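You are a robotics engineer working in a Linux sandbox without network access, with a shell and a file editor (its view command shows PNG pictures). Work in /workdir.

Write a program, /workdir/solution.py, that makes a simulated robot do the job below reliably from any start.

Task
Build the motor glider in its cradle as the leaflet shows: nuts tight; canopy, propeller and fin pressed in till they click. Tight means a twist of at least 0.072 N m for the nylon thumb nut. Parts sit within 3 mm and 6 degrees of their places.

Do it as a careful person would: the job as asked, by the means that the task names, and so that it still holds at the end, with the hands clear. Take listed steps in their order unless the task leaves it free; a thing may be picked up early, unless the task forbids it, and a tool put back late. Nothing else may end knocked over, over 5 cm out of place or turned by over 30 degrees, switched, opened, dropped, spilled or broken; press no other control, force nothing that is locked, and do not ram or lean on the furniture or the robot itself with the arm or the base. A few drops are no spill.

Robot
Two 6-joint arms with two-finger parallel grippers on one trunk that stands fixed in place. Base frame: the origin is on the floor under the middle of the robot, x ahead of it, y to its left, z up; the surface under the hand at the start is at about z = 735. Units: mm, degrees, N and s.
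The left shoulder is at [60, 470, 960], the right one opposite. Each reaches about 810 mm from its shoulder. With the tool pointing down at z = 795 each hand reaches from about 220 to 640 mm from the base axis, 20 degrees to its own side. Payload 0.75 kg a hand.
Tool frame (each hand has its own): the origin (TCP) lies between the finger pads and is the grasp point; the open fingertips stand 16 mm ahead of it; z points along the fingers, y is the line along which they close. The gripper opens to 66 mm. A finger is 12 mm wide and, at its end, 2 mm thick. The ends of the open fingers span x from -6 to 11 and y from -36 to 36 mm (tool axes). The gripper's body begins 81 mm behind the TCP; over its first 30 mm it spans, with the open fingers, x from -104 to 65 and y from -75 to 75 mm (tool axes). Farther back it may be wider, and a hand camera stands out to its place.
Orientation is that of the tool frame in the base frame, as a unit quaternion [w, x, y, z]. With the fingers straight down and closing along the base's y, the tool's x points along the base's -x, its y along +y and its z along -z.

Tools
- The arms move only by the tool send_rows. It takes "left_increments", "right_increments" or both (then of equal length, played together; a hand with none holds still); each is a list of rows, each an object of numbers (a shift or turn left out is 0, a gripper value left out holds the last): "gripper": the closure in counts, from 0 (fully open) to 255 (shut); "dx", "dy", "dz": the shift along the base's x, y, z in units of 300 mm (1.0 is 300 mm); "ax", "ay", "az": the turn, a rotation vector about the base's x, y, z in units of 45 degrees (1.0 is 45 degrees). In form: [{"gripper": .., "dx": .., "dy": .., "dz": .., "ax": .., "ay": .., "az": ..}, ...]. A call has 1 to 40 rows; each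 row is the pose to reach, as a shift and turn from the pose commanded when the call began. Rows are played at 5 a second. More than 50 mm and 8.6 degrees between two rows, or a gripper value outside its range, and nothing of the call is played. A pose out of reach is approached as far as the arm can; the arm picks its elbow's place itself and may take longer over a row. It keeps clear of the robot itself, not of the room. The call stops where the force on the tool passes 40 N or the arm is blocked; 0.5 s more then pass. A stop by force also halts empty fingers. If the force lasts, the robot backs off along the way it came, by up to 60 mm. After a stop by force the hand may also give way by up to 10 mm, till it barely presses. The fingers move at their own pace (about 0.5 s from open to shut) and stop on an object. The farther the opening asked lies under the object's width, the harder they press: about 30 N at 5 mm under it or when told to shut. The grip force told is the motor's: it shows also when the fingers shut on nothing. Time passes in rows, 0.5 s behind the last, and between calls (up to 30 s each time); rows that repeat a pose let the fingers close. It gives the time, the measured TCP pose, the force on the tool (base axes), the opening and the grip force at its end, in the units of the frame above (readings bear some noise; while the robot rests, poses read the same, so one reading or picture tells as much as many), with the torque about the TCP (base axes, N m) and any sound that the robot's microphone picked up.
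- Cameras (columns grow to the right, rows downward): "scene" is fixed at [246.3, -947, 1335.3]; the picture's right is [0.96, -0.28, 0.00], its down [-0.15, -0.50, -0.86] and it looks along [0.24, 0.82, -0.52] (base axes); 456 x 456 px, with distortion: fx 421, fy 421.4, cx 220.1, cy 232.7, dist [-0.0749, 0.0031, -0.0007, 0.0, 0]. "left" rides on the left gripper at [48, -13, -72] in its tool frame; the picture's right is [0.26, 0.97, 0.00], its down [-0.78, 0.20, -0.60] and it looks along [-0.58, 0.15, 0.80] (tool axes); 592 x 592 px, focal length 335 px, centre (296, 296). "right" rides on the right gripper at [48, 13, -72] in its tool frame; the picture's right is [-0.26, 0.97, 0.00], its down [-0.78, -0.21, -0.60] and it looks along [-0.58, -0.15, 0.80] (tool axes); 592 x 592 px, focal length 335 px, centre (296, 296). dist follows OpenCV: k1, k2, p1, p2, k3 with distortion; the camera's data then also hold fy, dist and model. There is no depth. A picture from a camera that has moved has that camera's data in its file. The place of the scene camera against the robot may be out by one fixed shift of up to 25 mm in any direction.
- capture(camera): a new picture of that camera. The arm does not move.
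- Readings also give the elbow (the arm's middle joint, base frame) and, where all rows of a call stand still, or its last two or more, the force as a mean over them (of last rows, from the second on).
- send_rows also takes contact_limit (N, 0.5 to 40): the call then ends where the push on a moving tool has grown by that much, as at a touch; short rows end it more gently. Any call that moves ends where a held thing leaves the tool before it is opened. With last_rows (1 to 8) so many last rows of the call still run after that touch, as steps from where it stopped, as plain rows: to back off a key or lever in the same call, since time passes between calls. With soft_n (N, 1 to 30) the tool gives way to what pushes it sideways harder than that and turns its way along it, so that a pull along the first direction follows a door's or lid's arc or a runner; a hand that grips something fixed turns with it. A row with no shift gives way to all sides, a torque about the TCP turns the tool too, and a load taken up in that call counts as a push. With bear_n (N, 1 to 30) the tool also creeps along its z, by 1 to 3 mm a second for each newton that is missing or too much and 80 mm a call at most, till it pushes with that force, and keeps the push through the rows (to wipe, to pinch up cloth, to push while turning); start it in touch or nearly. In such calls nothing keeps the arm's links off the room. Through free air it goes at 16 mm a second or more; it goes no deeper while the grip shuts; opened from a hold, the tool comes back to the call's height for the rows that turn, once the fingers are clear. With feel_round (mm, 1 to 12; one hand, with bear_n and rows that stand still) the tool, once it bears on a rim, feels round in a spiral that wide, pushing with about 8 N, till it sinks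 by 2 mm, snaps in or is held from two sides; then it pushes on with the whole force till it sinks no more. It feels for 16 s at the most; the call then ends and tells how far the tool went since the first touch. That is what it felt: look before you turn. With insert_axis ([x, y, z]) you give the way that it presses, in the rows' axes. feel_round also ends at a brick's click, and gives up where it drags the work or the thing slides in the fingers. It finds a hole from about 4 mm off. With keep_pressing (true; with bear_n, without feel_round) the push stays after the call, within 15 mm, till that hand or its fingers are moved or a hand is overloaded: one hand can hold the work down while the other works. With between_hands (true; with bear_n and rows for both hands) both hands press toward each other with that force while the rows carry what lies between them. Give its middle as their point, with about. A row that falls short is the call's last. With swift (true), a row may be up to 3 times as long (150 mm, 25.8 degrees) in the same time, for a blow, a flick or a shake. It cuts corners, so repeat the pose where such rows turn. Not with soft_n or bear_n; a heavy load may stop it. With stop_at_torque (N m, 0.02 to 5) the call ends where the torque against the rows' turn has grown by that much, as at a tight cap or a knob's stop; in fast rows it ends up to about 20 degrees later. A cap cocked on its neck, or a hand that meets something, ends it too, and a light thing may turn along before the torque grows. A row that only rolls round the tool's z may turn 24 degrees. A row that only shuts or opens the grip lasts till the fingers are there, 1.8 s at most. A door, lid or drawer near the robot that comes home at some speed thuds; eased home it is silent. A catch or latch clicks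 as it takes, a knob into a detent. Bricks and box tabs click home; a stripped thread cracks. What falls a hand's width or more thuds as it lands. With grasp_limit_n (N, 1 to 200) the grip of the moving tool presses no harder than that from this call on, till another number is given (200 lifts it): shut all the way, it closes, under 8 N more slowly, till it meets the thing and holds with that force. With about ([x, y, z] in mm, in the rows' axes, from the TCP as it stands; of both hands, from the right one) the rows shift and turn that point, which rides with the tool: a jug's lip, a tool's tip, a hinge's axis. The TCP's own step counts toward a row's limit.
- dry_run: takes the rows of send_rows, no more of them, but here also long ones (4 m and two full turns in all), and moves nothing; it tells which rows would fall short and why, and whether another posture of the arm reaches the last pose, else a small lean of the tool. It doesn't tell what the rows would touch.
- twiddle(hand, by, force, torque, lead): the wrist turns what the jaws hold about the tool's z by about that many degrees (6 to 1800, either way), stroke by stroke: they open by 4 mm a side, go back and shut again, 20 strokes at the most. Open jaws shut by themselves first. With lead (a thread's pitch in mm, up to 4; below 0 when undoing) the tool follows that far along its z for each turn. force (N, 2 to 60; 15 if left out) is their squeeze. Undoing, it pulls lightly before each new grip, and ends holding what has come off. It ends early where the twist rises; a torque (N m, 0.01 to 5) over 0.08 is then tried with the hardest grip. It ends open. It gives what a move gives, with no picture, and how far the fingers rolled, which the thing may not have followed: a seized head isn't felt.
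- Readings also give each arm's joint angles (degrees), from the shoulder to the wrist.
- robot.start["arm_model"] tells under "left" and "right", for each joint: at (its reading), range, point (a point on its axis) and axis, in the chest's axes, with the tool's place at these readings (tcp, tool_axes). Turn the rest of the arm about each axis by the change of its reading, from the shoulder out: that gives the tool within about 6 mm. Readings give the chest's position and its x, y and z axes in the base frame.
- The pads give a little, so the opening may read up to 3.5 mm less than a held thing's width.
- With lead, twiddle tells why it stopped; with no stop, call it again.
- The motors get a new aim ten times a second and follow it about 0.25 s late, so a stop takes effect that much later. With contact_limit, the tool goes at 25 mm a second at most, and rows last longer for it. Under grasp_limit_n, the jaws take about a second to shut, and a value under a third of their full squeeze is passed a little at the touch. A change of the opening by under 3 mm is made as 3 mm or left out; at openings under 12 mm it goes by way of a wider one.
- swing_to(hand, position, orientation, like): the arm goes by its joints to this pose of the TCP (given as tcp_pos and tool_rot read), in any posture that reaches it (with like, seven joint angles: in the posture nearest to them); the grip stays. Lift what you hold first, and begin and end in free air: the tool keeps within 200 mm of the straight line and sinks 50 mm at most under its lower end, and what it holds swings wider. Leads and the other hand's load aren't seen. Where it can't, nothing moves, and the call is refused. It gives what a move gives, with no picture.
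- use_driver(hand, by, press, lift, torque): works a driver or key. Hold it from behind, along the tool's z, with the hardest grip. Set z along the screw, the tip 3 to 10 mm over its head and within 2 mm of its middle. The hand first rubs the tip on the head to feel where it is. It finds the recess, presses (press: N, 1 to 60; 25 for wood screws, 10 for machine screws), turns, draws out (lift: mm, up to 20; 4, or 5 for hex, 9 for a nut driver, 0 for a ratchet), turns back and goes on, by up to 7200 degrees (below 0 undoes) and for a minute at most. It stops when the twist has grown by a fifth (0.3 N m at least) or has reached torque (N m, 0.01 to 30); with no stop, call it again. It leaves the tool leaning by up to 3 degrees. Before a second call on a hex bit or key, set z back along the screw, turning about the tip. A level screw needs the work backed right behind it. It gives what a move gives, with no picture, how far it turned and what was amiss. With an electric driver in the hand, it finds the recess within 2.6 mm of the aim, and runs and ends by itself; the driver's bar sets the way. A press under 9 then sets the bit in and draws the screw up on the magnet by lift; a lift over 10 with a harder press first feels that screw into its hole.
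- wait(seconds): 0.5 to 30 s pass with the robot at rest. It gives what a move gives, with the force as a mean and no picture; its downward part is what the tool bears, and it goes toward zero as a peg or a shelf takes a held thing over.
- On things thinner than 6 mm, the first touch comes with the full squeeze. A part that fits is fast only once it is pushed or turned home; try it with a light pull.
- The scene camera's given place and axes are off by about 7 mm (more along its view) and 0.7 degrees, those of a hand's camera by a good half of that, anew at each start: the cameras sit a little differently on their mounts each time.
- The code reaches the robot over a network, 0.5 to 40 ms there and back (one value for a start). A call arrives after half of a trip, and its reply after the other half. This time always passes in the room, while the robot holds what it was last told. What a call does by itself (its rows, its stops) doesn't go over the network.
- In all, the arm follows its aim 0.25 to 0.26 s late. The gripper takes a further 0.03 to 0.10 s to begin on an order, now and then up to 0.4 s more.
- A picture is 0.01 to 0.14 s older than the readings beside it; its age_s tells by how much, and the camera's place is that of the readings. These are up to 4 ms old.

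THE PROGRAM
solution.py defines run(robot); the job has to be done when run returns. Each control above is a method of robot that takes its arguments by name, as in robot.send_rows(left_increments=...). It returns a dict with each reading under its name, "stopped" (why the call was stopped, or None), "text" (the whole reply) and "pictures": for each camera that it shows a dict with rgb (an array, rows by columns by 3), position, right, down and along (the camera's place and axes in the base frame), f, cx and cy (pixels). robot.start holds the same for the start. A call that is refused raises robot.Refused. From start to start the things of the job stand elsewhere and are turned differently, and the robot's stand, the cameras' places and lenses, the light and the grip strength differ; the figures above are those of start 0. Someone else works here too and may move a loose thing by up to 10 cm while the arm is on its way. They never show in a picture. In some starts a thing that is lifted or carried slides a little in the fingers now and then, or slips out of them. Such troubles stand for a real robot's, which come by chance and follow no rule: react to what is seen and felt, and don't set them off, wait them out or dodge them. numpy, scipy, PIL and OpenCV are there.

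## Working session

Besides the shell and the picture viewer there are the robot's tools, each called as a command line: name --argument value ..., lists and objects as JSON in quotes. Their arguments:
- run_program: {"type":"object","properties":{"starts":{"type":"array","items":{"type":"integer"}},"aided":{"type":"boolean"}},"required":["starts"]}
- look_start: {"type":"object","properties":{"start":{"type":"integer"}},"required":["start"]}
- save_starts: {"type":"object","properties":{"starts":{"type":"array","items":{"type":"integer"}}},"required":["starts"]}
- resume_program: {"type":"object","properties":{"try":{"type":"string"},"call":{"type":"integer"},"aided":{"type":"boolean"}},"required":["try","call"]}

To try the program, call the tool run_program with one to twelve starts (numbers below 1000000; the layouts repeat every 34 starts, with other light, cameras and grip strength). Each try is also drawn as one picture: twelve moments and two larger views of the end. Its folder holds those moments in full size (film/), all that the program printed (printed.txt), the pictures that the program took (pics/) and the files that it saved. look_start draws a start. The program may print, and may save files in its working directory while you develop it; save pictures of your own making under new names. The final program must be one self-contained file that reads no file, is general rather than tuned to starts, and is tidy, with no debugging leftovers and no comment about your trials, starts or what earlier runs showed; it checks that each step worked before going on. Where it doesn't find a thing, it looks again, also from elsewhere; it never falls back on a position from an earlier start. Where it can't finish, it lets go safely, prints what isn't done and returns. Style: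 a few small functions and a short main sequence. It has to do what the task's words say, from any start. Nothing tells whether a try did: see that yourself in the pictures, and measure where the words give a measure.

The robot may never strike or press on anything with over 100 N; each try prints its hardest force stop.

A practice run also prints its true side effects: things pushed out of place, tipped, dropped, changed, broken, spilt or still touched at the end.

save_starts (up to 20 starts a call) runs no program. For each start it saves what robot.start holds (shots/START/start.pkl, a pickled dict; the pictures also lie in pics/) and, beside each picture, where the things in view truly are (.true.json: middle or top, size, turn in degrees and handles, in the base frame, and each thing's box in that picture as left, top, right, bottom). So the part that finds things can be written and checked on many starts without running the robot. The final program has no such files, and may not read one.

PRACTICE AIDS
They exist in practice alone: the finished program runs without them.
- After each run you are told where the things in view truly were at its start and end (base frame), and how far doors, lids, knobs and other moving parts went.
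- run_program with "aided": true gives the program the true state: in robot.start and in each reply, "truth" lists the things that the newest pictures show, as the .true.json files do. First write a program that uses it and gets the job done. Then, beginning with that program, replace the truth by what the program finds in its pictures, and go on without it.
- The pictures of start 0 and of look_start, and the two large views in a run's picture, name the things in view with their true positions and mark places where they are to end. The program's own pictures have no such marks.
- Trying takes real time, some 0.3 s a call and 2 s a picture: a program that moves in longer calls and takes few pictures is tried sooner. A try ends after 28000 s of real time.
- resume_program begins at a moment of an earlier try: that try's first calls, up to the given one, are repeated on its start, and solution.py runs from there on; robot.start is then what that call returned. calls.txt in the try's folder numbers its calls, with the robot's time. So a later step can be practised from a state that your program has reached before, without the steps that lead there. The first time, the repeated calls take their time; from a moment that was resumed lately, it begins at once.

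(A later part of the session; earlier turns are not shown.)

```bash
cd /workdir; cat src/d_arm.py src/i_main.py
```

```text
from c_view import *  #DEV


# ---------------------------------------------------------------- the arms

UPPER_ARM, FOREARM, HAND = np.array([59.55, 0.0, 300.0]), 300.0, 199.8
LOWEST, HIGHEST = np.array([-120, -90, 18, -150, 12, -166]), np.array([120, 66, 160, 150, 120, 166])
STICTION = np.array([0.23, 0.42, 0.3, 0.07, 0.07, 0.07])
STIFFNESS = np.radians([43, 265, 227, 78, 37, 10.4]) * 1000
SCATTER = spread(0.8, 0.8, 0.8, 0.25, 0.25, 0.25)
ERROR_DOUBT = spread(40, 40, 8, 0.7, 0.7, 0.7, 0.7, 0.7, 0.7, 3, 3, 3, 1, 1, 1, 0.4, 0.4, 0.4, *np.sqrt(np.diag(SCATTER)))


def tool_for(joints):
    """The tool's pose, from the shoulder."""
    upper = rot(joints[0] * Z) @ rot(joints[1] * Y)
    fore = upper @ rot(joints[2] * Y)
    hand = fore @ rot(joints[3] * Z) @ rot(joints[4] * Y) @ rot(joints[5] * Z)
    return pose(upper @ UPPER_ARM + FOREARM * fore[:, 2] + HAND * hand[:, 2], hand)


def joints_for(tools):
    """Joint angles for one or many tool poses; out of reach the arm is stretched toward them."""
    wrist = tools[..., :3, 3] - HAND * tools[..., :3, 2]
    (x, y, z), far, upper, crook = np.moveaxis(wrist, -1, 0), norm(wrist, axis=-1), norm(UPPER_ARM), np.arctan2(*UPPER_ARM[::2])
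    waist = np.arctan2(y, x)
    shoulder = np.arctan2(np.hypot(x, y), z) - np.arccos(np.clip((far ** 2 + upper ** 2 - FOREARM ** 2) / (2 * upper * far), -1, 1)) - crook
    elbow = np.arccos(np.clip((far ** 2 - upper ** 2 - FOREARM ** 2) / (2 * upper * FOREARM), -1, 1)) + crook
    (cw, cp), (sw, sp) = np.cos([waist, shoulder + elbow])[..., None], np.sin([waist, shoulder + elbow])[..., None]
    out, side, up = cw * tools[..., 0, :3] + sw * tools[..., 1, :3], cw * tools[..., 1, :3] - sw * tools[..., 0, :3], tools[..., 2, :3]
    down, along = cp * out - sp * up, sp * out + cp * up
    return np.degrees(np.stack([waist, shoulder, elbow, np.arctan2(side[..., 2], down[..., 2]), np.arccos(np.clip(along[..., 2], -1, 1)),
                                np.arctan2(along[..., 1], -along[..., 0])], -1))


def strain(joints, slack=0):
    """How awkward a posture is: it grows near the joints' ends and as the arm stretches, and is inf out of reach."""
    spare = np.minimum(joints - LOWEST, HIGHEST - joints).min(-1) + slack
    return np.where(spare > 0, 8 / (np.abs(spare) + 4) + (np.maximum(52 - joints[..., 2], 0) / 12) ** 2, np.inf)


def slopes(function, values, about=None):
    """How the pose that a function gives changes with each of its values."""
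    here = function(values)
    return np.array([between(here, function(values + step), about) for step in 0.01 * np.eye(len(values))]).T / 0.01


def subdivided(path, shift=32.0, turn=7.0):
    """A path of joint angles in steps that move the tool by no more than these."""
    result = []
    for start, end in zip(path, path[1:]):
        tools = [tool_for(joints) for joints in np.linspace(start, end, 7)]
        steps = np.array([between(a, b) for a, b in zip(tools, tools[1:])])
        count = 6 * max(norm(steps[:, :3], axis=1).max() / shift, norm(steps[:, 3:], axis=1).max() / turn)
        result += list(np.linspace(start, end, int(count) + 2)[1:])
    return np.array(result)


def as_rows(steps):
    return [dict(zip(('dx', 'dy', 'dz', 'ax', 'ay', 'az'), step)) for step in (np.array(steps) / (300, 300, 300, 45, 45, 45)).tolist()]


def camera_of(picture):
    return pose(picture['position'], np.array([picture['right'], picture['down'], picture['along']]).T)


class Arm:
    """One arm with its hand and camera. It learns how its readings differ from where the hand truly is."""

    def __init__(self, robot, side, sounds):
        self.robot, self.side, self.sounds = robot, side, sounds
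        self.shoulder = np.add(robot.start['chest position'], robot.start['arm_model'][side]['point'][1])
        self.rest = np.array([-8 if side == 'left' else 8, -8, 95, 0, 85, 0])
        self.errors, self.error_doubt = np.zeros(24), ERROR_DOUBT.copy()
        self.read(robot.start)
        self.mount = self.nominal_mount = inv(tool_for(self.joints)) @ pose(-self.shoulder) @ camera_of(robot.start['pictures'][side])
        self.finger_views, self.looked_from, self.mounted, self.located = [], self.joints, False, False
        self.load = self.hold = self.aim = self.mat_colour = None

    def read(self, reply):
        w, *axis = reply[self.side + '_tool_rot']
        turn = 2 * np.degrees(np.arctan2(norm(axis), w)) * unit(np.array(axis))
        self.joints = joints_for(pose(reply[self.side + '_tcp_pos'] - self.shoulder, turn))
        self.gap, self.squeeze = reply[self.side + '_finger_gap'], reply[self.side + '_grip_force']
        self.force, self.clicked = np.array(reply[self.side + '_wrist_force']), self.listen(reply) > 0
        self.moment = np.array(reply[self.side + '_moment'])  #DEV
        return reply

    def listen(self, reply):
        """Notes how many more parts were heard to snap in than to pop out."""
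        heard = str(reply.get('heard'))
        clicks = len(re.findall('snap|click', heard)) - heard.count('pop')
        if clicks:
            self.sounds[reply['time']] = clicks
        return clicks

    def ends(self, errors):
        """What the errors put before and behind the chain of joints; the last six hold only near the present posture."""
        tip = errors[12:18] + errors[18:]
        return pose(self.shoulder - (520, 0, 747) + errors[:3], errors[3:6]), pose(tip[:3], tip[3:])

    def tool_at(self, joints, errors=None):
        errors = self.errors if errors is None else errors
        base, tip = self.ends(errors)
        return base @ tool_for(joints + errors[6:12]) @ tip

    def joints_at(self, tools):
        base, tip = self.ends(self.errors)
        return joints_for(inv(base) @ tools @ inv(tip)) - self.errors[6:12]

    @property
    def tool(self):
        return self.tool_at(self.joints)

    @property
    def hand(self):
        return fingers(self.gap), self.tool

    def cloud(self, gap):
        """Points over the hand and what it holds, in the tool's frame."""
        return np.r_[hand_cloud(gap)[0][::3], np.zeros((0, 3)) if self.load is None else apply(self.hold, self.load.cloud)]

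    @property
    def parked(self):
        return norm(self.joints - self.rest) < 6

    @property
    def board(self):
        """The board's pose in the robot's base frame."""
        return inv(self.ends(self.errors)[0] @ pose(-self.shoulder))

    def board_moved(self, shift, roughness=1.0):
        """Allows for a move of the board that is known only roughly."""
        levers = np.zeros((24, 3))
        levers[:2, :2], levers[:3, 2], levers[5, 2] = np.eye(2), np.radians(np.cross(Z, self.ends(self.errors)[0][:3, 3])), 1
        self.errors[:3] -= shift
        self.error_doubt = self.error_doubt + levers @ spread(*roughness * np.array([20, 15, 3])) @ levers.T

    # ------------------------------------------------------------ seeing

    def capture(self):
        reply = self.robot.capture(camera=self.side)
        self.listen(reply)
        return reply['pictures'][self.side]

    def camera_at(self, errors):
        return self.tool_at(self.joints, errors) @ self.mount

    def look(self, picture=None, landmarks=None):
        """Takes a picture, and improves the arm's calibration by what it shows of the board."""
        picture = picture or self.capture()
        kept = np.r_[np.ones(18), np.full(6, 0.97 * np.exp(-norm(self.joints - self.looked_from) / 40))]
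        self.errors, self.error_doubt, self.looked_from = kept * self.errors, np.outer(kept, kept) * self.error_doubt, self.joints
        self.error_doubt[18:, 18:] += (1 - kept[-1] ** 2) * SCATTER
        view, change = View(picture, self.camera_at(self.errors)), slopes(self.camera_at, self.errors)
        doubt = change @ self.error_doubt @ change.T + SCATTER
        if landmarks and (np.diag(doubt)[:3].max() > 7 ** 2 or np.diag(doubt)[3:].max() > 1.5 ** 2):
            doubt = view.find_board(landmarks, doubt, (fingers(self.gap - 6), self.tool))
        weight = view.fit_grid(doubt) if doubt is not None and self.mounted else None
        self.located = weight is not None
        if self.located:
            self.mat_colour = np.median(np.log(view.rgb[view.board_mask()] + 8), 0)
            self.calibrate(view.camera, inv(weight) + SCATTER / 100)
        view.camera, view.hand, view.mat_colour = self.camera_at(self.errors), self.hand, self.mat_colour
        return view

    def calibrate(self, camera, doubt):
        """Fits the errors to a pose that the camera is measured to have."""
        before = self.errors
        for _ in range(3):
            change = slopes(self.camera_at, self.errors)
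            gain = self.error_doubt @ change.T @ inv(change @ self.error_doubt @ change.T + doubt)
            self.errors = before + gain @ (between(self.camera_at(self.errors), camera) + change @ (self.errors - before))
        self.error_doubt = self.error_doubt - gain @ change @ self.error_doubt
        self.error_doubt = (self.error_doubt + self.error_doubt.T) / 2

    def find_fingers(self, picture):
        """Measures where the camera sits on the hand, from the fingers' outlines in this picture and the earlier ones."""
        view, shape, shifts = View(picture, self.nominal_mount), fingers(self.gap), corners(*3 * [np.linspace(-18, 18, 25)])
        scores, frames = view.contrasts(shape, pose(), shifts), [self.nominal_mount @ inv(self.mount)]
        self.finger_views.append((view, shape))
        for _ in range(10):
            shift = shifts[scores.argmax()]
            scores[norm(shifts - shift, axis=1) < 3] = 0
            frames.append(view.fit(shape, pose(shift), spread(4, 4, 4, 0.4, 0.4, 0.4), reaches=(6, 4, 2))[0])
        ratings = np.mean([[quality(view.fit(shape, frame, spread(*6 * [0.05]), reaches=[2])) for frame in frames]
                           for view, shape in self.finger_views], 0)
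        best = frames[ratings.argmax()]
        note('fingers', ratings[0], ratings.max(), between(pose(), best))  #DEV
        if ratings.max() > 0.7:
            if norm(between(frames[0], best)[:3]) > 2:
                self.error_doubt = ERROR_DOUBT.copy()
            self.mount, self.mounted = inv(best) @ self.nominal_mount, True

    # ------------------------------------------------------------ moving

    def holds(self):
        least = self.width / 4 if self.load.foam else self.width - 4.5
        return self.squeeze > 1 and least < self.gap < self.width + 3

    def rows(self, steps, gap=None, **options):
        """Sends shifts and turns from the pose last commanded, and gives the reason if the call was stopped."""
        rows = as_rows(steps)
        for row, opening in zip(rows, () if gap is None else np.broadcast_to(gap, len(rows))):
            row['gripper'] = int(np.clip((66.2 - opening) / 0.2612, 0, 255)) if opening else 255
        try:
            reply = self.read(self.robot.send_rows(**{self.side + '_increments': rows}, **options))
        except self.robot.Refused as refusal:
            raise Trouble(str(refusal)) from None
        if self.aim is not None:
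            self.aim = tool_for(self.joints) if reply['stopped'] else moved(self.aim, steps[-1])
        return reply['stopped'] or ''

    def step(self, steps, gap=None, **options):
        """Plays rows to their end. Foam that gives in the grip is reported as lost; then the rest is sent again."""
        start = tool_for(self.joints) if self.aim is None else self.aim
        stopped = self.rows(steps, gap, **options)
        if 'left the tool' in stopped and (self.load is None or self.holds()):
            rest, row = np.array([between(tool_for(self.joints), moved(start, step)) for step in steps]), int(re.search(r'\d+', stopped)[0])
            done = min(range(max(row - 3, 1), row + 1), key=lambda index: norm(rest[index - 1]))
            if done < len(rest):
                self.step(rest[done:], gap)
        elif stopped and 'reach' not in stopped and 'short' not in stopped:
            raise Trouble(stopped)

    def send(self, aims, gap=None, touching=False):
        """Sends joint angles. In free air the arm is taken to be where it was last sent; in touch its aim is kept track of."""
        start = tool_for(self.joints) if self.aim is None else self.aim
        self.aim = start if touching else None
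        self.step([between(start, tool_for(aim)) for aim in aims], gap)

    def play(self, path, gap=None):
        """Goes through joint angles from where the arm is now, a little ahead of them to overcome friction."""
        lead = STICTION * np.tanh(np.diff(np.vstack([self.joints, path]), axis=0) / 0.1)
        self.send(np.vstack([path + lead, path[-1] + lead[-1], path[-1]]), gap)

    def follow(self, path, gap=None):
        """Goes along a path of any length through free air."""
        path = subdivided([self.joints, *path])
        while len(path):
            turns = [norm(rotvec(tool_for(joints) @ inv(tool_for(self.joints)))) for joints in path[:36]]
            count = int(np.sum(np.maximum.accumulate(turns) < 150))
            self.play(path[:count], gap)
            path = path[count:]
            path = subdivided([self.joints, *path], 40, 8) if len(path) else path

    def glide(self, goal, gap=None):
        """Goes to a tool pose near by on a straight line."""
        start, change = self.tool, between(self.tool, goal)
        count = int(max(norm(change[:3]) / 10, norm(change[3:]) / 5)) + 1
        path = self.joints_at(np.array([moved(start, change * share) for share in np.linspace(0, 1, count + 1)[1:]]))
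        path[:, 2] = np.maximum(path[:, 2], 17)
        self.play(path, gap)

    def close_in(self, goal, straight, way=Z, pause=0):
        """Backs off and comes to a pose, on a straight line for the last stretch, and pauses for some rows to come to rest.

        The joints always arrive from the same side, so friction shifts them alike each time and a repeat makes up for it.
        """
        axes = self.ends(self.errors)[0][:3, :3]
        step, way = (between(self.tool, goal).reshape(2, 3) @ axes).ravel(), way @ axes
        aside = rot(self.joints[0] * Z) @ (-9, 8, 14) + 8 * (way - way[2] * Z)
        clear, top = max(straight + step[:3] @ way, 0) * way, step + np.r_[straight * way + aside, 0, 0, 0]
        start = np.r_[clear, 0, 0, 0]
        count = int(max(norm((top - start)[:3]) / 20, norm(top[3:]) / 4)) + 2
        rows = [start] * (1 + int(norm(clear) / 10)) if clear.any() else []
        rows = [row * (index + 1) / len(rows) for index, row in enumerate(rows)] + [*np.linspace(start, top, count)[1:], top, top]
        rows += [top - np.r_[share * aside, 0, 0, 0] for share in (0.3, 0.55, 0.8)]
        slow = min(straight, 18)
        heights = np.r_[np.arange(straight, slow, -7), np.linspace(slow, 0, int(slow / 3) + 2), np.zeros(pause)]
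        self.step(rows + [step + np.r_[height * way, 0, 0, 0] for height in heights])

    def miss(self, goal, point):
        """How far a point that rides with the tool is from its mark at the goal, and how far the tool is turned."""
        return between(goal, self.tool, point)

    def pushing(self, tool, force, point):
        """The joint angles to aim for so that the tool, if it is held up at a pose, pushes with a force at a point."""
        joints = self.joints_at(tool)
        return joints + np.degrees(slopes(self.tool_at, joints, point)[:3].T @ force) / STIFFNESS

    def push(self, goal, force, point, rows=4):
        start, end = self.joints if self.aim is None else joints_for(self.aim), self.pushing(goal, force, point)
        count = max(rows, len(subdivided([start, end], 25, 5)))
        self.send([*np.linspace(start, end, count + 1)[1:], end], touching=True)

    def relax(self):
        """Takes back whatever the arm aims beyond where it is."""
        if self.aim is not None:
            self.send(subdivided([joints_for(self.aim), self.joints], 15, 3))

    def grip(self, gap, force=200):
        self.step([np.zeros(6)], gap, grasp_limit_n=force)
from h_job import *  #DEV


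# ---------------------------------------------------------------- the job

def plan_carry(bench, part, aside):
    """Finds a part and a way to carry it; if there is none, draws the board nearer or lets the fingers graze things."""
    while True:
        search(bench, [part])
        if plan := bench.plan(part, aside):
            return plan
        nearer = max(bench.board_distance() - 45, NEAREST, bench.board_home[0] - LONGEST_PULL)
        if nearer > bench.board_distance() - 16 or not draw_board(bench, nearer):
            break
    if plan := bench.plan(part, aside, 2.5) or bench.plan(part, aside, 5):
        return plan
    part.lose(part.frame[:3, 3])
    raise Trouble(f'the {part.name} cannot be reached')


def carry(bench, part, aside=False):
    """Picks a part up. Gives the arm if its grip suits the seat; else puts the part where it can be taken better."""
    arm, part.grip, part.frame, hold, gap, goal, last = plan_carry(bench, part, aside)
    note('PLAN', part.name, arm.side, part.grip, last, angle((part.frame @ hold)[:3, 2], -Z), angle((goal @ part.grips[part.grip])[:3, 2], -Z), goal[:3, 3])  #DEV
    rise = approach(bench, arm, part, hold, gap)
    try:
        take(bench, arm, part, hold, rise)
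    except Trouble:
        part.shun()
        raise
    lift(bench, arm)
    if last and not aside:
        part.seat = pose(part.seat[:3, 3], (inv(bench.fuselage) @ goal)[:3, :3])
        return arm
    put_down(bench, arm, goal)
    return None


def keep_in_reach(bench, nut):
    """Moves a nut aside if the wing would be in the way of taking it."""
    for attempt in range(3):
        search(bench, [nut])
        if not bench.stays_in_reach(nut):
            carry(bench, nut, True)


def let_go(bench, arm):
    """Leaves the held part at its seat, and looks how it lies unless it has clicked."""
    part = arm.load
    release(bench, arm)
    if bench.other(arm).aim is not None:
        withdraw(bench.other(arm))
        bench.fuselage = FUSELAGE_HOME
    if not part.clicked:
        inspect(bench, part, arm)


def seat(bench, part):
    """Fetches a part and puts it in its seat."""
    arm = next(filter(None, (carry(bench, part) for _ in range(4))), None)
    if arm is None:
        raise Trouble(f'no good grip on the {part.name}')
    across = np.cross(part.way, X)
    for dither in (0 * X, 0 * X) if part.drops else 1.2 * np.array([0 * X, 0 * X, X, across, 0 * X]):
        hover(bench, arm)
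        note('CP', 'over%d' % bench.parts.index(part))  #DEV
        if poise(bench, arm) if part.drops else enter(bench, arm, dither) and (part.thread or press(bench, arm)):
            return let_go(bench, arm)
        arm.relax()
        if not pull(bench, arm, (part.depth + 14) * part.way):
            return let_go(bench, arm)
    part.shun()
    raise Trouble(f'the {part.name} does not go in')


def push_home(bench, part):
    """Presses a part that is in its seat all the way in."""
    if part.crown is not None:
        arm, clicked = tamp(bench, apply(seat_at(bench, part, 0), part.crown), np.arange(4, 17, 2.5) if part.clicks else [4])
        part.clicked |= clicked and part.clicks
        inspect(bench, part, arm)
    else:
        arm, part.grip, part.frame, hold, gap, *_ = plan_carry(bench, part, False)
        if not part.way @ Z:
            hold_board(bench, bench.other(arm))
        take(bench, arm, part, hold, approach(bench, arm, part, hold, gap))
        press(bench, arm)
        let_go(bench, arm)
    part.clicked |= part.clicks and is_flush(bench, part)


def install(bench, part):
    """Builds one part in, and makes sure of it."""
    search(bench, [part])
    if part.stuck or not (part.clicked or entered(bench, part)):
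        part.stuck = False
        seat(bench, part)
    if part.thread and entered(bench, part):
        note('CP', 'on%d' % bench.parts.index(part))  #DEV
        tighten(bench, part)
    elif entered(bench, part) and not is_home(bench, part):
        push_home(bench, part)
        part.stuck = not is_home(bench, part)
    if not is_home(bench, part):
        part.lose(seat_at(bench, part, 0)[:3, 3], True)
        raise Trouble(f'the {part.name} does not sit right')
    bench.set_done(part, True)
    note('CP', 'done%d' % bench.parts.index(part))  #DEV


def recheck(bench, part):
    """Looks at a part that was built in, presses it if it is one that clicks, and takes it off the list if it is not home."""
    bench.set_done(part, False)
    part.frame, part.clicked = bench.fuselage @ part.seat, False
    try:
        inspect(bench, part)
        if part.clicks and entered(bench, part):
            push_home(bench, part)
    finally:
        part.clicked |= bool(part.clicks and entered(bench, part) and misfit(bench, part)[0] < 3)
        bench.set_done(part, is_home(bench, part))


def secure(bench):
    """Presses the parts that click again while one was heard to pop out, and sets the glider straight if it has shifted."""
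    for name in ('canopy', 'fin', 'propeller'):
        for part in bench.parts:
            if part.name == name and part.done and bench.unsnapped() > 0:
                recheck(bench, part)
    if astray(bench, 2 if bench.parts[-1].done else 7):
        settle(bench)


def recover(bench):
    """Gets both hands empty and clear after something has gone wrong."""
    for arm in sorted(bench.arms, key=lambda arm: arm.load is not None):
        arm.relax()
        part, pinch = arm.load, apply(arm.tool, PINCH)
        if part is not None and (part.clicked or arm.holds() and (part.frame is not None or bench.upset > 3)):
            release(bench, arm)
        elif part is not None and arm.holds():
            arm.glide(pose((part.depth + 10) * part.way + 10 * Z) @ arm.tool)
            unload(bench, arm)
            if part.home is None:
                part.lose(part.frame[:3, 3], True)
        elif part is not None or pinch[2] < 130:
            arm.load = None
            arm.grip(min(max(arm.gap, arm.width if part else 0) + 8, 66))
            arm.glide(pose(45 * Z) @ arm.tool)
            if part is not None:
                part.lose(pinch, True)


def persist(bench, tries, task, *arguments):
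    """Does a task, again after each mishap; tells whether it got done."""
    for attempt in range(tries):
        try:
            if bench.upset:
                recover(bench)
            bench.upset = 0
            task(bench, *arguments)
            return True
        except Exception as trouble:
            print(f'{task.__name__}: {trouble}')
            note('TROUBLE', task.__name__, trouble if isinstance(trouble, Trouble) else __import__('traceback').format_exc())  #DEV
            bench.upset += 1
    return False


def build(bench):
    """Builds the parts in, in the leaflet's order, as far as that works."""
    while (part := next((part for part in bench.parts if not part.done), None)) and part.tries < 12:
        before, part.tries = bench.parts[bench.parts.index(part) - 1], part.tries + 1
        if part.name == 'propeller' and part.tries == 1:
            for nut in bench.parts[-2:]:
                persist(bench, 3, keep_in_reach, nut)
        if part.tries > 1:
            persist(bench, 1, settle)
        if part.tries % 4 == 3 and before.done and not before.clicks:
            persist(bench, 1, recheck, before)
        else:
            persist(bench, 1, install, part)
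        persist(bench, 1, secure)


def park_both(bench):
    bench.park(*bench.arms)


def run(robot):
    bench, undone = Bench(robot), []
    if persist(bench, 3, wake):
        persist(bench, 3, draw_board, HANDY)
        note('CP', 'pulled')  #DEV
        persist(bench, 1, search, bench.parts)
        note('CP', 'found')  #DEV
        persist(bench, 1, settle)
        build(bench)
        undone += ['the board is not back in its place'] * (not persist(bench, 3, return_board))
        undone += ['the glider is not straight in its cradle'] * (not persist(bench, 2, settle))
        persist(bench, 2, secure)
    persist(bench, 3, park_both)
    undone += [f'the {part.name} is not built in' for part in bench.parts if not part.done] + ['a part has popped out'] * (bench.unsnapped() > 0)
    print(f"Not done: {'; '.join(undone)}" if undone else 'The glider is built.')
```

```bash
cd /workdir; cat src/g_find.py | head -330
```

```text
from f_plan import *  #DEV


# ---------------------------------------------------------------- finding and measuring

CELLS = corners(np.arange(-225, 351, 25), np.arange(-550, 551, 25), [3])
SPACE = corners(np.arange(-230, 291, 8), np.arange(-520, 521, 8), (-4, 4, 12, 24, 38, 54, 70, 80, 92, 104))
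OPEN_HAND = fingers(66)
SQUARES = 49.5 * np.array([0 * X, X, -X, Y, -Y])
Hint = collections.namedtuple('Hint', 'score frame sure part spot')


def screens(bench, arm, but=None):
    """What may hide a part from an arm's camera."""
    held = [] if arm.load in (None, but) else [(arm.load.shape, arm.tool @ arm.hold)]
    return bench.things(but) + [arm.hand] + held


def looking_at(arm, target, distance, azimuth, elevation):
    """The tool's pose with its camera that far from a target, looking down on it."""
    turn = rot(azimuth * Z) @ rot((elevation + 127) * Y)
    return pose(target - distance * rot(azimuth * Z) @ rot(elevation * Y) @ X - turn @ arm.mount[:3, 3], turn)


def find_bearings(bench, arm, count):
    """Looks at the board from several sides until the arm knows where it stands, and on which of the grid's squares."""
    side, landmarks, votes = np.array([1, 1 if arm.side == 'left' else -1, 1]), bench.landmarks(), []
    for target, azimuth, elevation, gap in 2 * [((-20, 120, 0), -45, 60, 66), ((0, 300, 0), 15, 70, 30), ((20, 330, 0), -10, 50, 66),
                                                ((-60, 40, 0), -60, 70, 66), ((-80, 250, 0), -25, 75, 66)]:
        bench.travel(arm, looking_at(arm, side * target, 300, side[1] * azimuth, elevation), gap)
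        picture = arm.capture()
        if len(arm.finger_views) < 5 or not arm.mounted:
            arm.find_fingers(picture)
        view = arm.look(picture, landmarks)
        if arm.located:
            votes.append([view.fit(landmarks, pose(shift), spread(1, 1, 0.1, 0.1, 0.1, 0.1), [arm.hand], (4, 2))[2] for shift in SQUARES])
            note('squares', votes[-1])  #DEV
        if len(votes) >= count:
            best, second = np.argsort(np.sum(votes, 0))[:-3:-1]
            if best == 0 and np.sum(votes, 0)[best] > np.sum(votes, 0)[second] + 30:
                return
            if best != 0:
                arm.board_moved(SQUARES[best], 0.1)
                votes = []
    raise Trouble('the board is not found')


def wake(bench):
    """Calibrates both arms on the board, and notes where it stands."""
    for arm in bench.arms:
        for gap in (30, 66):
            arm.grip(gap)
            picture = arm.capture()
            arm.find_fingers(picture)
        arm.look(picture, bench.landmarks())
    for arm in bench.arms:
        find_bearings(bench, arm, 3)
    bench.board_home = bench.board_place()


def in_sight(bench, view, tool, points):
    """Which points a hand's camera would see past the fingers, the stands and the glider."""
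    pixels, away = view.project(points), norm(points - view.camera[:3, 3], axis=1)
    seen = view.inside(pixels, 35) & (away < 420)
    for shape, frame in bench.things()[:2] + [(OPEN_HAND, tool)]:
        seen[seen] = view.depths(pixels[seen], shape, frame).min(0) > away[seen] - 12
    return seen


def outlooks(bench):
    """Poses from which a hand can look round, each with the cells that its camera has in plain sight."""
    result = []
    for arm, waist, far, lean, roll in itertools.product(bench.arms, range(-60, 61, 15), range(300, 651, 70), (-30, -10, 10), (-60, 0, 60)):
        tool = arm.ends(arm.errors)[0] @ pose(turn=waist * Z) @ pose((far, 0, -20), (180 - lean) * Y) @ pose(turn=roll * Z)
        if -170 < tool[0, 3] < 230 and abs(tool[1, 3]) < 470 and strain(arm.joints_at(tool)) < 2:
            result.append((arm, tool, in_sight(bench, View.planned(tool @ arm.mount), tool, CELLS)))
    return result


def overhang(points):
    """How far points lie beyond the board's edge."""
    return (np.abs(points[..., :2]) - BOARD_HALF).max(-1)


def propped(part, frame):
    """A part that lies level across the board's edge, tipped over it until it meets the table."""
    middle, points = apply(frame, part.shape.middle), apply(frame, part.shape.points)
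    axis = np.argmax(np.abs(middle[:2]) - BOARD_HALF)
    out = np.sign(middle[axis]) * np.eye(3)[axis]
    beyond = (points[points[:, 2] < 3] @ out).max() - BOARD_HALF[axis]
    return moved(frame, np.r_[0, 0, 0, np.degrees(np.arcsin(BOARD_THICKNESS / max(beyond, 19))) * np.cross(Z, out)], BOARD_HALF[axis] * out)


def ways_to_lie(bench, part, view, pixel):
    """Groups of frames in which a part could rest behind a pixel: on the board, the table, their edge or something else."""
    away = min(view.depths(pixel[None], *thing).min() for thing in bench.things(part)[1:])
    tops = [(view.camera[:3, 3] + away * view.rays(pixel[None])[0])[2]] if away < np.inf else []
    for level, rest in itertools.product([0, -BOARD_THICKNESS / 2, -BOARD_THICKNESS] + tops, part.rests):
        middle = view.on_level(pixel, level + apply(rest, part.shape.middle)[2])[0]
        frames = [pose((*middle[:2], level), turn * Z) @ rest for turn in range(0, 360, 15)]
        inmost = [overhang(apply(frame, part.shape.points)).min() for frame in frames]
        if level == -BOARD_THICKNESS:
            yield [frame for frame, reach in zip(frames, inmost) if reach > -6]
        elif level == -BOARD_THICKNESS / 2:
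            frames = [propped(part, pose(-level * Z) @ frame) for frame, reach in zip(frames, inmost) if reach < 0 and overhang(middle) > -4]
            yield [frame for frame in frames if apply(frame, part.shape.points)[:, 2].min() < 1 - BOARD_THICKNESS]
        elif overhang(middle) < 5:
            yield frames


def housed(part, frame):
    """Whether a part is in its holder, in which it may lean."""
    return part.home is not None and norm((frame - part.home)[:3, 3]) < 12 and frame[2, 2] > 0.9


def play(part, frame):
    """How far a resting part may be from where it is thought to be."""
    if housed(part, frame):
        return spread(3, 4, 1, 3, 5, 8)
    flat = min(angle(frame[2, :3], rest[2, :3]) for rest in part.rests) < 2 and apply(frame, part.shape.points)[:, 2].min() < 1.5
    return spread(4, 4, 0.2, 0.3, 0.3, 8) if flat else spread(4, 4, 1, 3, 3, 8)


def likelihood(part, frame):
    """A bonus for standing upright, or for having toppled away from the board."""
    middle = apply(frame, part.shape.middle)
    outward = unit(np.sign(middle[:2]) * np.maximum(np.abs(middle[:2]) - BOARD_HALF + 30, 0))
    steady = frame[2, 2] > 0.999 and overhang(middle) < -8
    return 0.04 * frame[2, 2] + 0.03 * frame[:2, 2] @ outward + (0.05 if part.upset else 0.15) * steady


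def sightings(bench, arm, view, part):
    """The patches of a view that have a part's colour and about its size, each with where it lies."""
    tones, body, others = view.tones(), part.shape.solids[0], screens(bench, arm, part)
    hidden, sides, pulled = view.cover(others), np.ptp(body.points, axis=0), bench.board_home[0] - bench.board_distance()
    built_in = [(other.shape, bench.fuselage @ other.seat) for other in bench.parts if other.done]
    blocked = view.cover([thing for thing in others + built_in if thing[0].solids[0].tint not in (None, PALE)]) if part.vivid else hidden
    for hull in view.patches(tones @ np.array(body.tint, 'f4'), blocked, 17 if part.name == 'servo' else 3):
        patch = Patch(hull, hidden)
        spot, colour = view.on_level(patch.centre, 8)[0], np.median(tones[tuple((np.argwhere(patch.mask) + patch.corner[::-1]).T)], 0)
        area = patch.mask.sum() * (apply(inv(view.camera), spot)[2] / view.focal) ** 2 / sides.prod()
        on_table = overhang(spot) < 12 or (-185 < spot[0] - pulled < 310 and abs(spot[1]) < 600)
        if on_table and 0.25 / sides.max() < area < 3 * norm(1 / sides) and has_hue(colour, part.colour):
            yield patch, spot


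def recognise(bench, arm, view, part, patch, earlier=()):
    """How well a patch is explained by a part, in this view and earlier ones; the best frame for it; and whether that is certain."""
    body, others, found = part.shape.solids[0], screens(bench, arm, part), [(0, None, False)]

    def aligned(frame):
        for _ in range(2):
            overlap, _, off = patch.match(view.project(apply(frame, body.points)))
            frame = pose(np.subtract(*view.on_level(patch.centre - [off, 0 * off], apply(frame, body.middle)[2]))) @ frame
        return overlap + likelihood(part, frame), frame

    tries = [entry for frames in ways_to_lie(bench, part, view, patch.centre)
             for entry in sorted(map(aligned, frames), key=lambda entry: -entry[0])[:4 // len(part.twins) or 1]]
    for _, guess in [entry for entry in sorted(tries, key=lambda entry: -entry[0])[:20] if entry[0] > 0.6]:
        middle = apply(guess, part.shape.middle)
        frame, _, agree, expected = view.fit(part.shape, guess, play(part, guess), others, (6, 3, 2), middle)
        overlap, shown, _ = patch.match(view.project(apply(frame, body.points)))
        if overlap > 0.6 and agree > max(9, 0.4 * expected) and room(bench.obstacles(part), apply(frame, part.cloud)) > -4:
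            checks = [other.fit(part.shape, frame, spread(0.4, 0.4, 0.1, 0.1, 0.1, 0.5), bench.things(part) + [other.hand], (3, 2), middle)[2:]
                      for other in earlier if other.inside(other.project(middle), 0) and angle(middle - other.camera[:3, 3], middle - view.camera[:3, 3]) > 10]
            agreed, checked = np.sum([(0, 0)] + checks, 0)
            share, near = (agree + agreed) / (expected + checked + 5), norm(middle - view.camera[:3, 3]) < 150 + 2 * body.radius
            sure = shown > 0.75 and overlap > 0.65 and (agree > 0.7 * expected and near and not part.upset or share > 0.65 and agreed > 15)
            note('try', part.name, middle, frame[2, :3], overlap, shown, agree, expected, agreed, checked)  #DEV
            found.append((0.5 * overlap + share + likelihood(part, frame), frame, sure))
    return max(found, key=lambda entry: entry[0])


def evidence(bench, view, colour):
    """A map of a view: 1 where it shows a colour, -1 where it doesn't, and 0 where a known thing would show it anyway."""
    things = bench.things()
    if (colour, len(things)) not in view.evidence:
        known = [(part.coats, bench.fuselage @ part.seat if part.done else part.frame) for part in bench.parts if part.frame is not None]
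        points = [apply(frame, coat[colour][:, :3]) for coat, frame in known + [(FUSELAGE_COATS, bench.fuselage)] if colour in coat]
        own = view.splat(np.vstack(points + [np.zeros((0, 3))]))
        shown = np.where(has_hue(view.tones(), colour), ~view.cover(things[:1]), -1)
        view.evidence[colour, len(things)] = np.pad((shown * ~own)[6:-6, 6:-6], 6).astype('i1')
        view.backdrop = view.distances(things + [view.hand]).astype('f4')
    return view.evidence[colour, len(things)].astype('f4')


def can_lie(bench, part, frame):
    """Whether a part would rest on something at a frame, and not in it; over the deck it may reach into a pocket or cover things."""
    least = -14 if apply(frame, part.shape.middle)[2] > DECK - 1 else -4
    return least < room(bench.obstacles(part), apply(frame, part.cloud)) < 5


def ground_level(points):
    return np.where(overhang(points) > 0, -BOARD_THICKNESS, 0)


def colour_search(bench, part, views, places, guesses):
    """Tosses a part about at some places, and improves the best throws by chance until it covers its colours in the views.

    Gives those frames and the guesses, each with its rating.
    """
    random, centred, half = np.random.default_rng(len(views)), pose(-part.shape.middle), part.shape.high - part.shape.middle
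    outline, levers = apply(centred, part.shape.points[::1 + len(part.shape.points) // 30]), np.sqrt(half @ half - half ** 2)
    layers = [(view, evidence(bench, view, colour), apply(centred, points[:60, :3]), points[:60, 3:])
              for view in views for colour, points in part.coats.items()]

    def rate(frames, images):
        ends = apply_all(frames, outline)
        total = -np.maximum(ground_level(ends) - ends[..., 2], 0).max(1) / 40
        for (view, _, points, normals), image in zip(layers, images):
            sights = np.einsum('ij,ijk->ik', unit(frames[:, :3, 3] - view.camera[:3, 3]), frames[:, :3, :3])
            total += (view.lookup(image, apply_all(frames, points)) * np.abs(sights @ normals.T)).mean(1) * 2 / len(layers)
        return total

    count = 4000
    frames = poses(np.zeros(3), random.normal(0, 15, (count, 3))) @ poses(np.zeros(3), random.uniform(0, 360, (count, 1)) * Z)
    frames[:, :3, :3] = frames[:, :3, :3] @ random.choice(part.rests + 2 * part.rests[:1], count)[:, :3, :3]
    frames[:, :3, 3] = random.choice(places, count) - np.einsum('ijk,ik->ij', frames[:, :3, :3], random.choice(layers[0][2], count))
    for scale, kept in ((5, 60), (3, 30), (2, 12), (1, 6)):
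        scale *= 0.6 + norm(half) / 80
        images = [cv2.GaussianBlur(layer[1], (0, 0), scale) for layer in layers]
        frames = frames[np.argsort(-rate(frames, images))[:kept]]
        for _ in range(10):
            steps = random.normal(0, 2 * scale, (16 * kept, 6)) * random.uniform(0, 1, (16 * kept, 6)) ** 2
            steps[::16] = 0
            tries = np.repeat(frames, 16, 0) @ poses(steps[:, :3], np.degrees(steps[:, 3:] / levers))
            frames = tries[16 * np.arange(kept) + rate(tries, images).reshape(kept, 16).argmax(1)]
    frames = np.array([*frames, *(guess @ inv(centred) for guess in guesses)])
    return zip(rate(frames, images), frames @ centred)


def seat_near(bench, part, place):
    """The middle of a part in its seat if that is about under a place, else None."""
    middle = apply(bench.fuselage @ part.seat, part.shape.middle)
    return middle if place is not None and norm((place - middle)[:2]) < 45 else None


def wedged(bench, part):
    """Frames in which a part may stick in its seat: straight at some depth, or with one edge up."""
    seat, (width, length, _) = bench.fuselage @ part.seat, part.shape.high - part.shape.low
    tilts = [np.degrees(np.arcsin(np.clip(share * part.depth / side, -0.85, 0.85))) * axis
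             for share in (-2, -1, 1, 2) for axis, side in ((X, length), (Y, width))]
    steps = [np.r_[share * (part.depth + part.thread) * part.way, 0, 0, 0] for share in (0, 0.5, 1)]
    return [moved(seat, step, apply(seat, part.shape.middle)) for step in steps + [np.r_[0.4 * part.depth * part.way, tilt] for tilt in tilts]]


def hunt(bench, part, views, spot, reach):
    """Looks within about some reach of a spot for a part that may lie any way, also leaning on something, in several views at once."""
    seen = np.array([view.lookup(cv2.blur(evidence(bench, view, next(iter(part.coats))), (5, 5)), SPACE) for view in views])
    best = np.argsort(norm(SPACE - spot, axis=1) / reach - seen.sum(0) / np.sqrt(np.abs(seen).sum(0) + 1))[:int(len(part.cloud) ** 0.5)]
    views = [views[index] for index in np.argsort(-np.maximum(seen[:, best], 0).sum(1))[:5]]
    found = []
    for match, frame in colour_search(bench, part, views, SPACE[best], [] if seat_near(bench, part, spot) is None else wedged(bench, part)):
        middle, doubt, counts = apply(frame, part.shape.middle), spread(3, 3, 3, 5, 5, 5), {}
        for view, reaches in [(view, reaches) for reaches in ((8, 4, 2), (3, 2)) for view in views]:
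            fit = view.fit(part.shape, frame, doubt + spread(*6 * [0.4]), bench.things(part) + [view.hand], reaches, middle)
            counts[view] = fit[2:]
            if fit[2] > 0.4 * fit[3]:
                frame, doubt = fit[:2]
        eyes = [view.camera[:3, 3] - middle for view, (agree, expected) in counts.items() if agree > max(15, 0.55 * expected)]
        share = quality((0, 0, *np.sum(list(counts.values()), 0)))
        sure = share > 0.6 and max((angle(a, b) for a, b in itertools.combinations(eyes, 2)), default=0) > 15
        fair = match > -0.02 and can_lie(bench, part, frame)
        note('hunt', part.name, match, share, len(eyes), fair, apply(frame, part.shape.middle), frame[2, :3])  #DEV
        found.append(Hint((0.5 * match + share + 0.03 * frame[2, 2]) * fair, frame, sure and fair, part, middle))
    return max(found, key=lambda hint: hint.score)


def spot_parts(bench, arm, view, earlier, hints):
    """Looks in a view for the parts whose places are not known, the bigger ones first, and adds what it sees to the hints.

    Once a part is certain to be at a spot, the best reading of that spot tells how it lies.
    """
    passed = set()
    for part in sorted(bench.parts, key=lambda part: -np.prod(part.shape.high - part.shape.low)):
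        if part.frame is not None or part.name in passed or (part.home is not None and measure(bench, arm, view, part, part.home, 0.8)):
            continue
        found = [Hint(*recognise(bench, arm, view, part, patch, earlier), part, spot) for patch, spot in sightings(bench, arm, view, part)]
        hints += found
        [note('hint', part.name, hint.score, apply(hint.frame, part.shape.middle), hint.frame[2, :3], hint.sure) for hint in found if hint.score]  #DEV
        if sure := max((hint for hint in found if hint.sure), key=lambda hint: hint.score, default=None):
            same = [hint for hint in hints if hint.frame is not None and hint.part.name == part.name and norm(apply(hint.frame - sure.frame, part.shape.middle)) < 12]
            part.frame = max(same, key=lambda hint: hint.score + 0.05 * (hint is sure)).frame
            note('spotted', part.name, sure.score, apply(part.frame, part.shape.middle), part.frame[2, :3])  #DEV
        else:
            passed.add(part.name)


def vantage(bench, part, spot, earlier):
    """An arm and a pose for a close look at a spot, from another side than the earlier views."""
    radius, choices = part.shape.solids[0].radius, []
    around = np.r_[ring(min(radius, 50) + 6, *spot, 8), 4 * [spot]]
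    for arm, azimuth, elevation, more in itertools.product(bench.free(), range(-120, 121, 30), (45, 58, 72, 86, 100), (0, 50, 110)):
        tool = looking_at(arm, spot, 135 + 2 * min(radius, 80) + more, azimuth, elevation)
        fresh = min([25] + [angle(spot - view.camera[:3, 3], spot - apply(tool, arm.mount[:3, 3])) for view in earlier])
        choices.append((strain(arm.joints_at(tool)) + more / 25 + abs(elevation - 58) / 20 - fresh / 8, arm, tool))
    rated = []
    for cost, arm, tool in sorted(choices, key=lambda choice: choice[0])[:40]:
        if cost < np.inf and room(bench.obstacles(), apply(tool, hand_cloud(66)[0])) > 20 and apply(tool, PINCH)[2] > 50:
            view = View.planned(tool @ arm.mount)
            rated.append((cost + 0.7 * np.sum(~in_sight(bench, view, tool, around)), arm, tool))
    return min(rated, key=lambda choice: choice[0])[1:] if rated else None


def lettering(bench, view, part, frame):
    """How much more print a view shows on the upper half of a box's side than on the lower one."""
    half, eye = part.shape.high, apply(inv(frame), view.camera[:3, 3]) - part.shape.middle
    face = apply(frame, corners([np.sign(eye[0]) * half[0]], np.arange(2.5 - half[1], half[1] - 2.4, 0.4), np.r_[4:9, 11:16] + 0.5))
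    pixels, away = view.project(face), norm(face - view.camera[:3, 3], axis=1)
    seen = view.inside(pixels, 2) & np.all([view.depths(pixels, *thing).min(0) > away for thing in bench.things(part) + [view.hand]], 0)
    if seen.mean() < 0.98 or abs(unit(eye)[0]) < 0.3 or norm(eye) > 400:
        return 0
    shades = np.log(view.colours(pixels.reshape(-1, 10, 2)).sum(2) + 40)
    grain = np.abs(shades - cv2.blur(shades, (1, 9))).mean(0)
    return (grain[5:].mean() - grain[:5].mean()) / (grain.mean() + 0.004)


def read_label(bench, part, views):
    """Finds out which way up a box is, which its outline doesn't tell, from these views and more if need be."""
    for attempt in range(4):
        votes = np.array([sum(lettering(bench, view, part, frame) for view in views) for frame in part.frame @ part.flips])
        note('label', part.name, votes, part.frame[2, :3])  #DEV
        if votes.max() > 0.55 or attempt == 3 or not (place := vantage(bench, part, apply(part.frame, part.shape.middle), views)):
            break
        bench.travel(*place, 66)
        views.append(place[0].look())
        measure(bench, place[0], views[-1], part, part.frame)
    if votes.max() > 0.4:
        frame = part.frame @ part.flips[votes.argmax()]
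        part.frame = pose(np.subtract(*[apply(each, part.shape.points)[:, 2].min() for each in (part.frame, frame)]) * Z) @ frame
```

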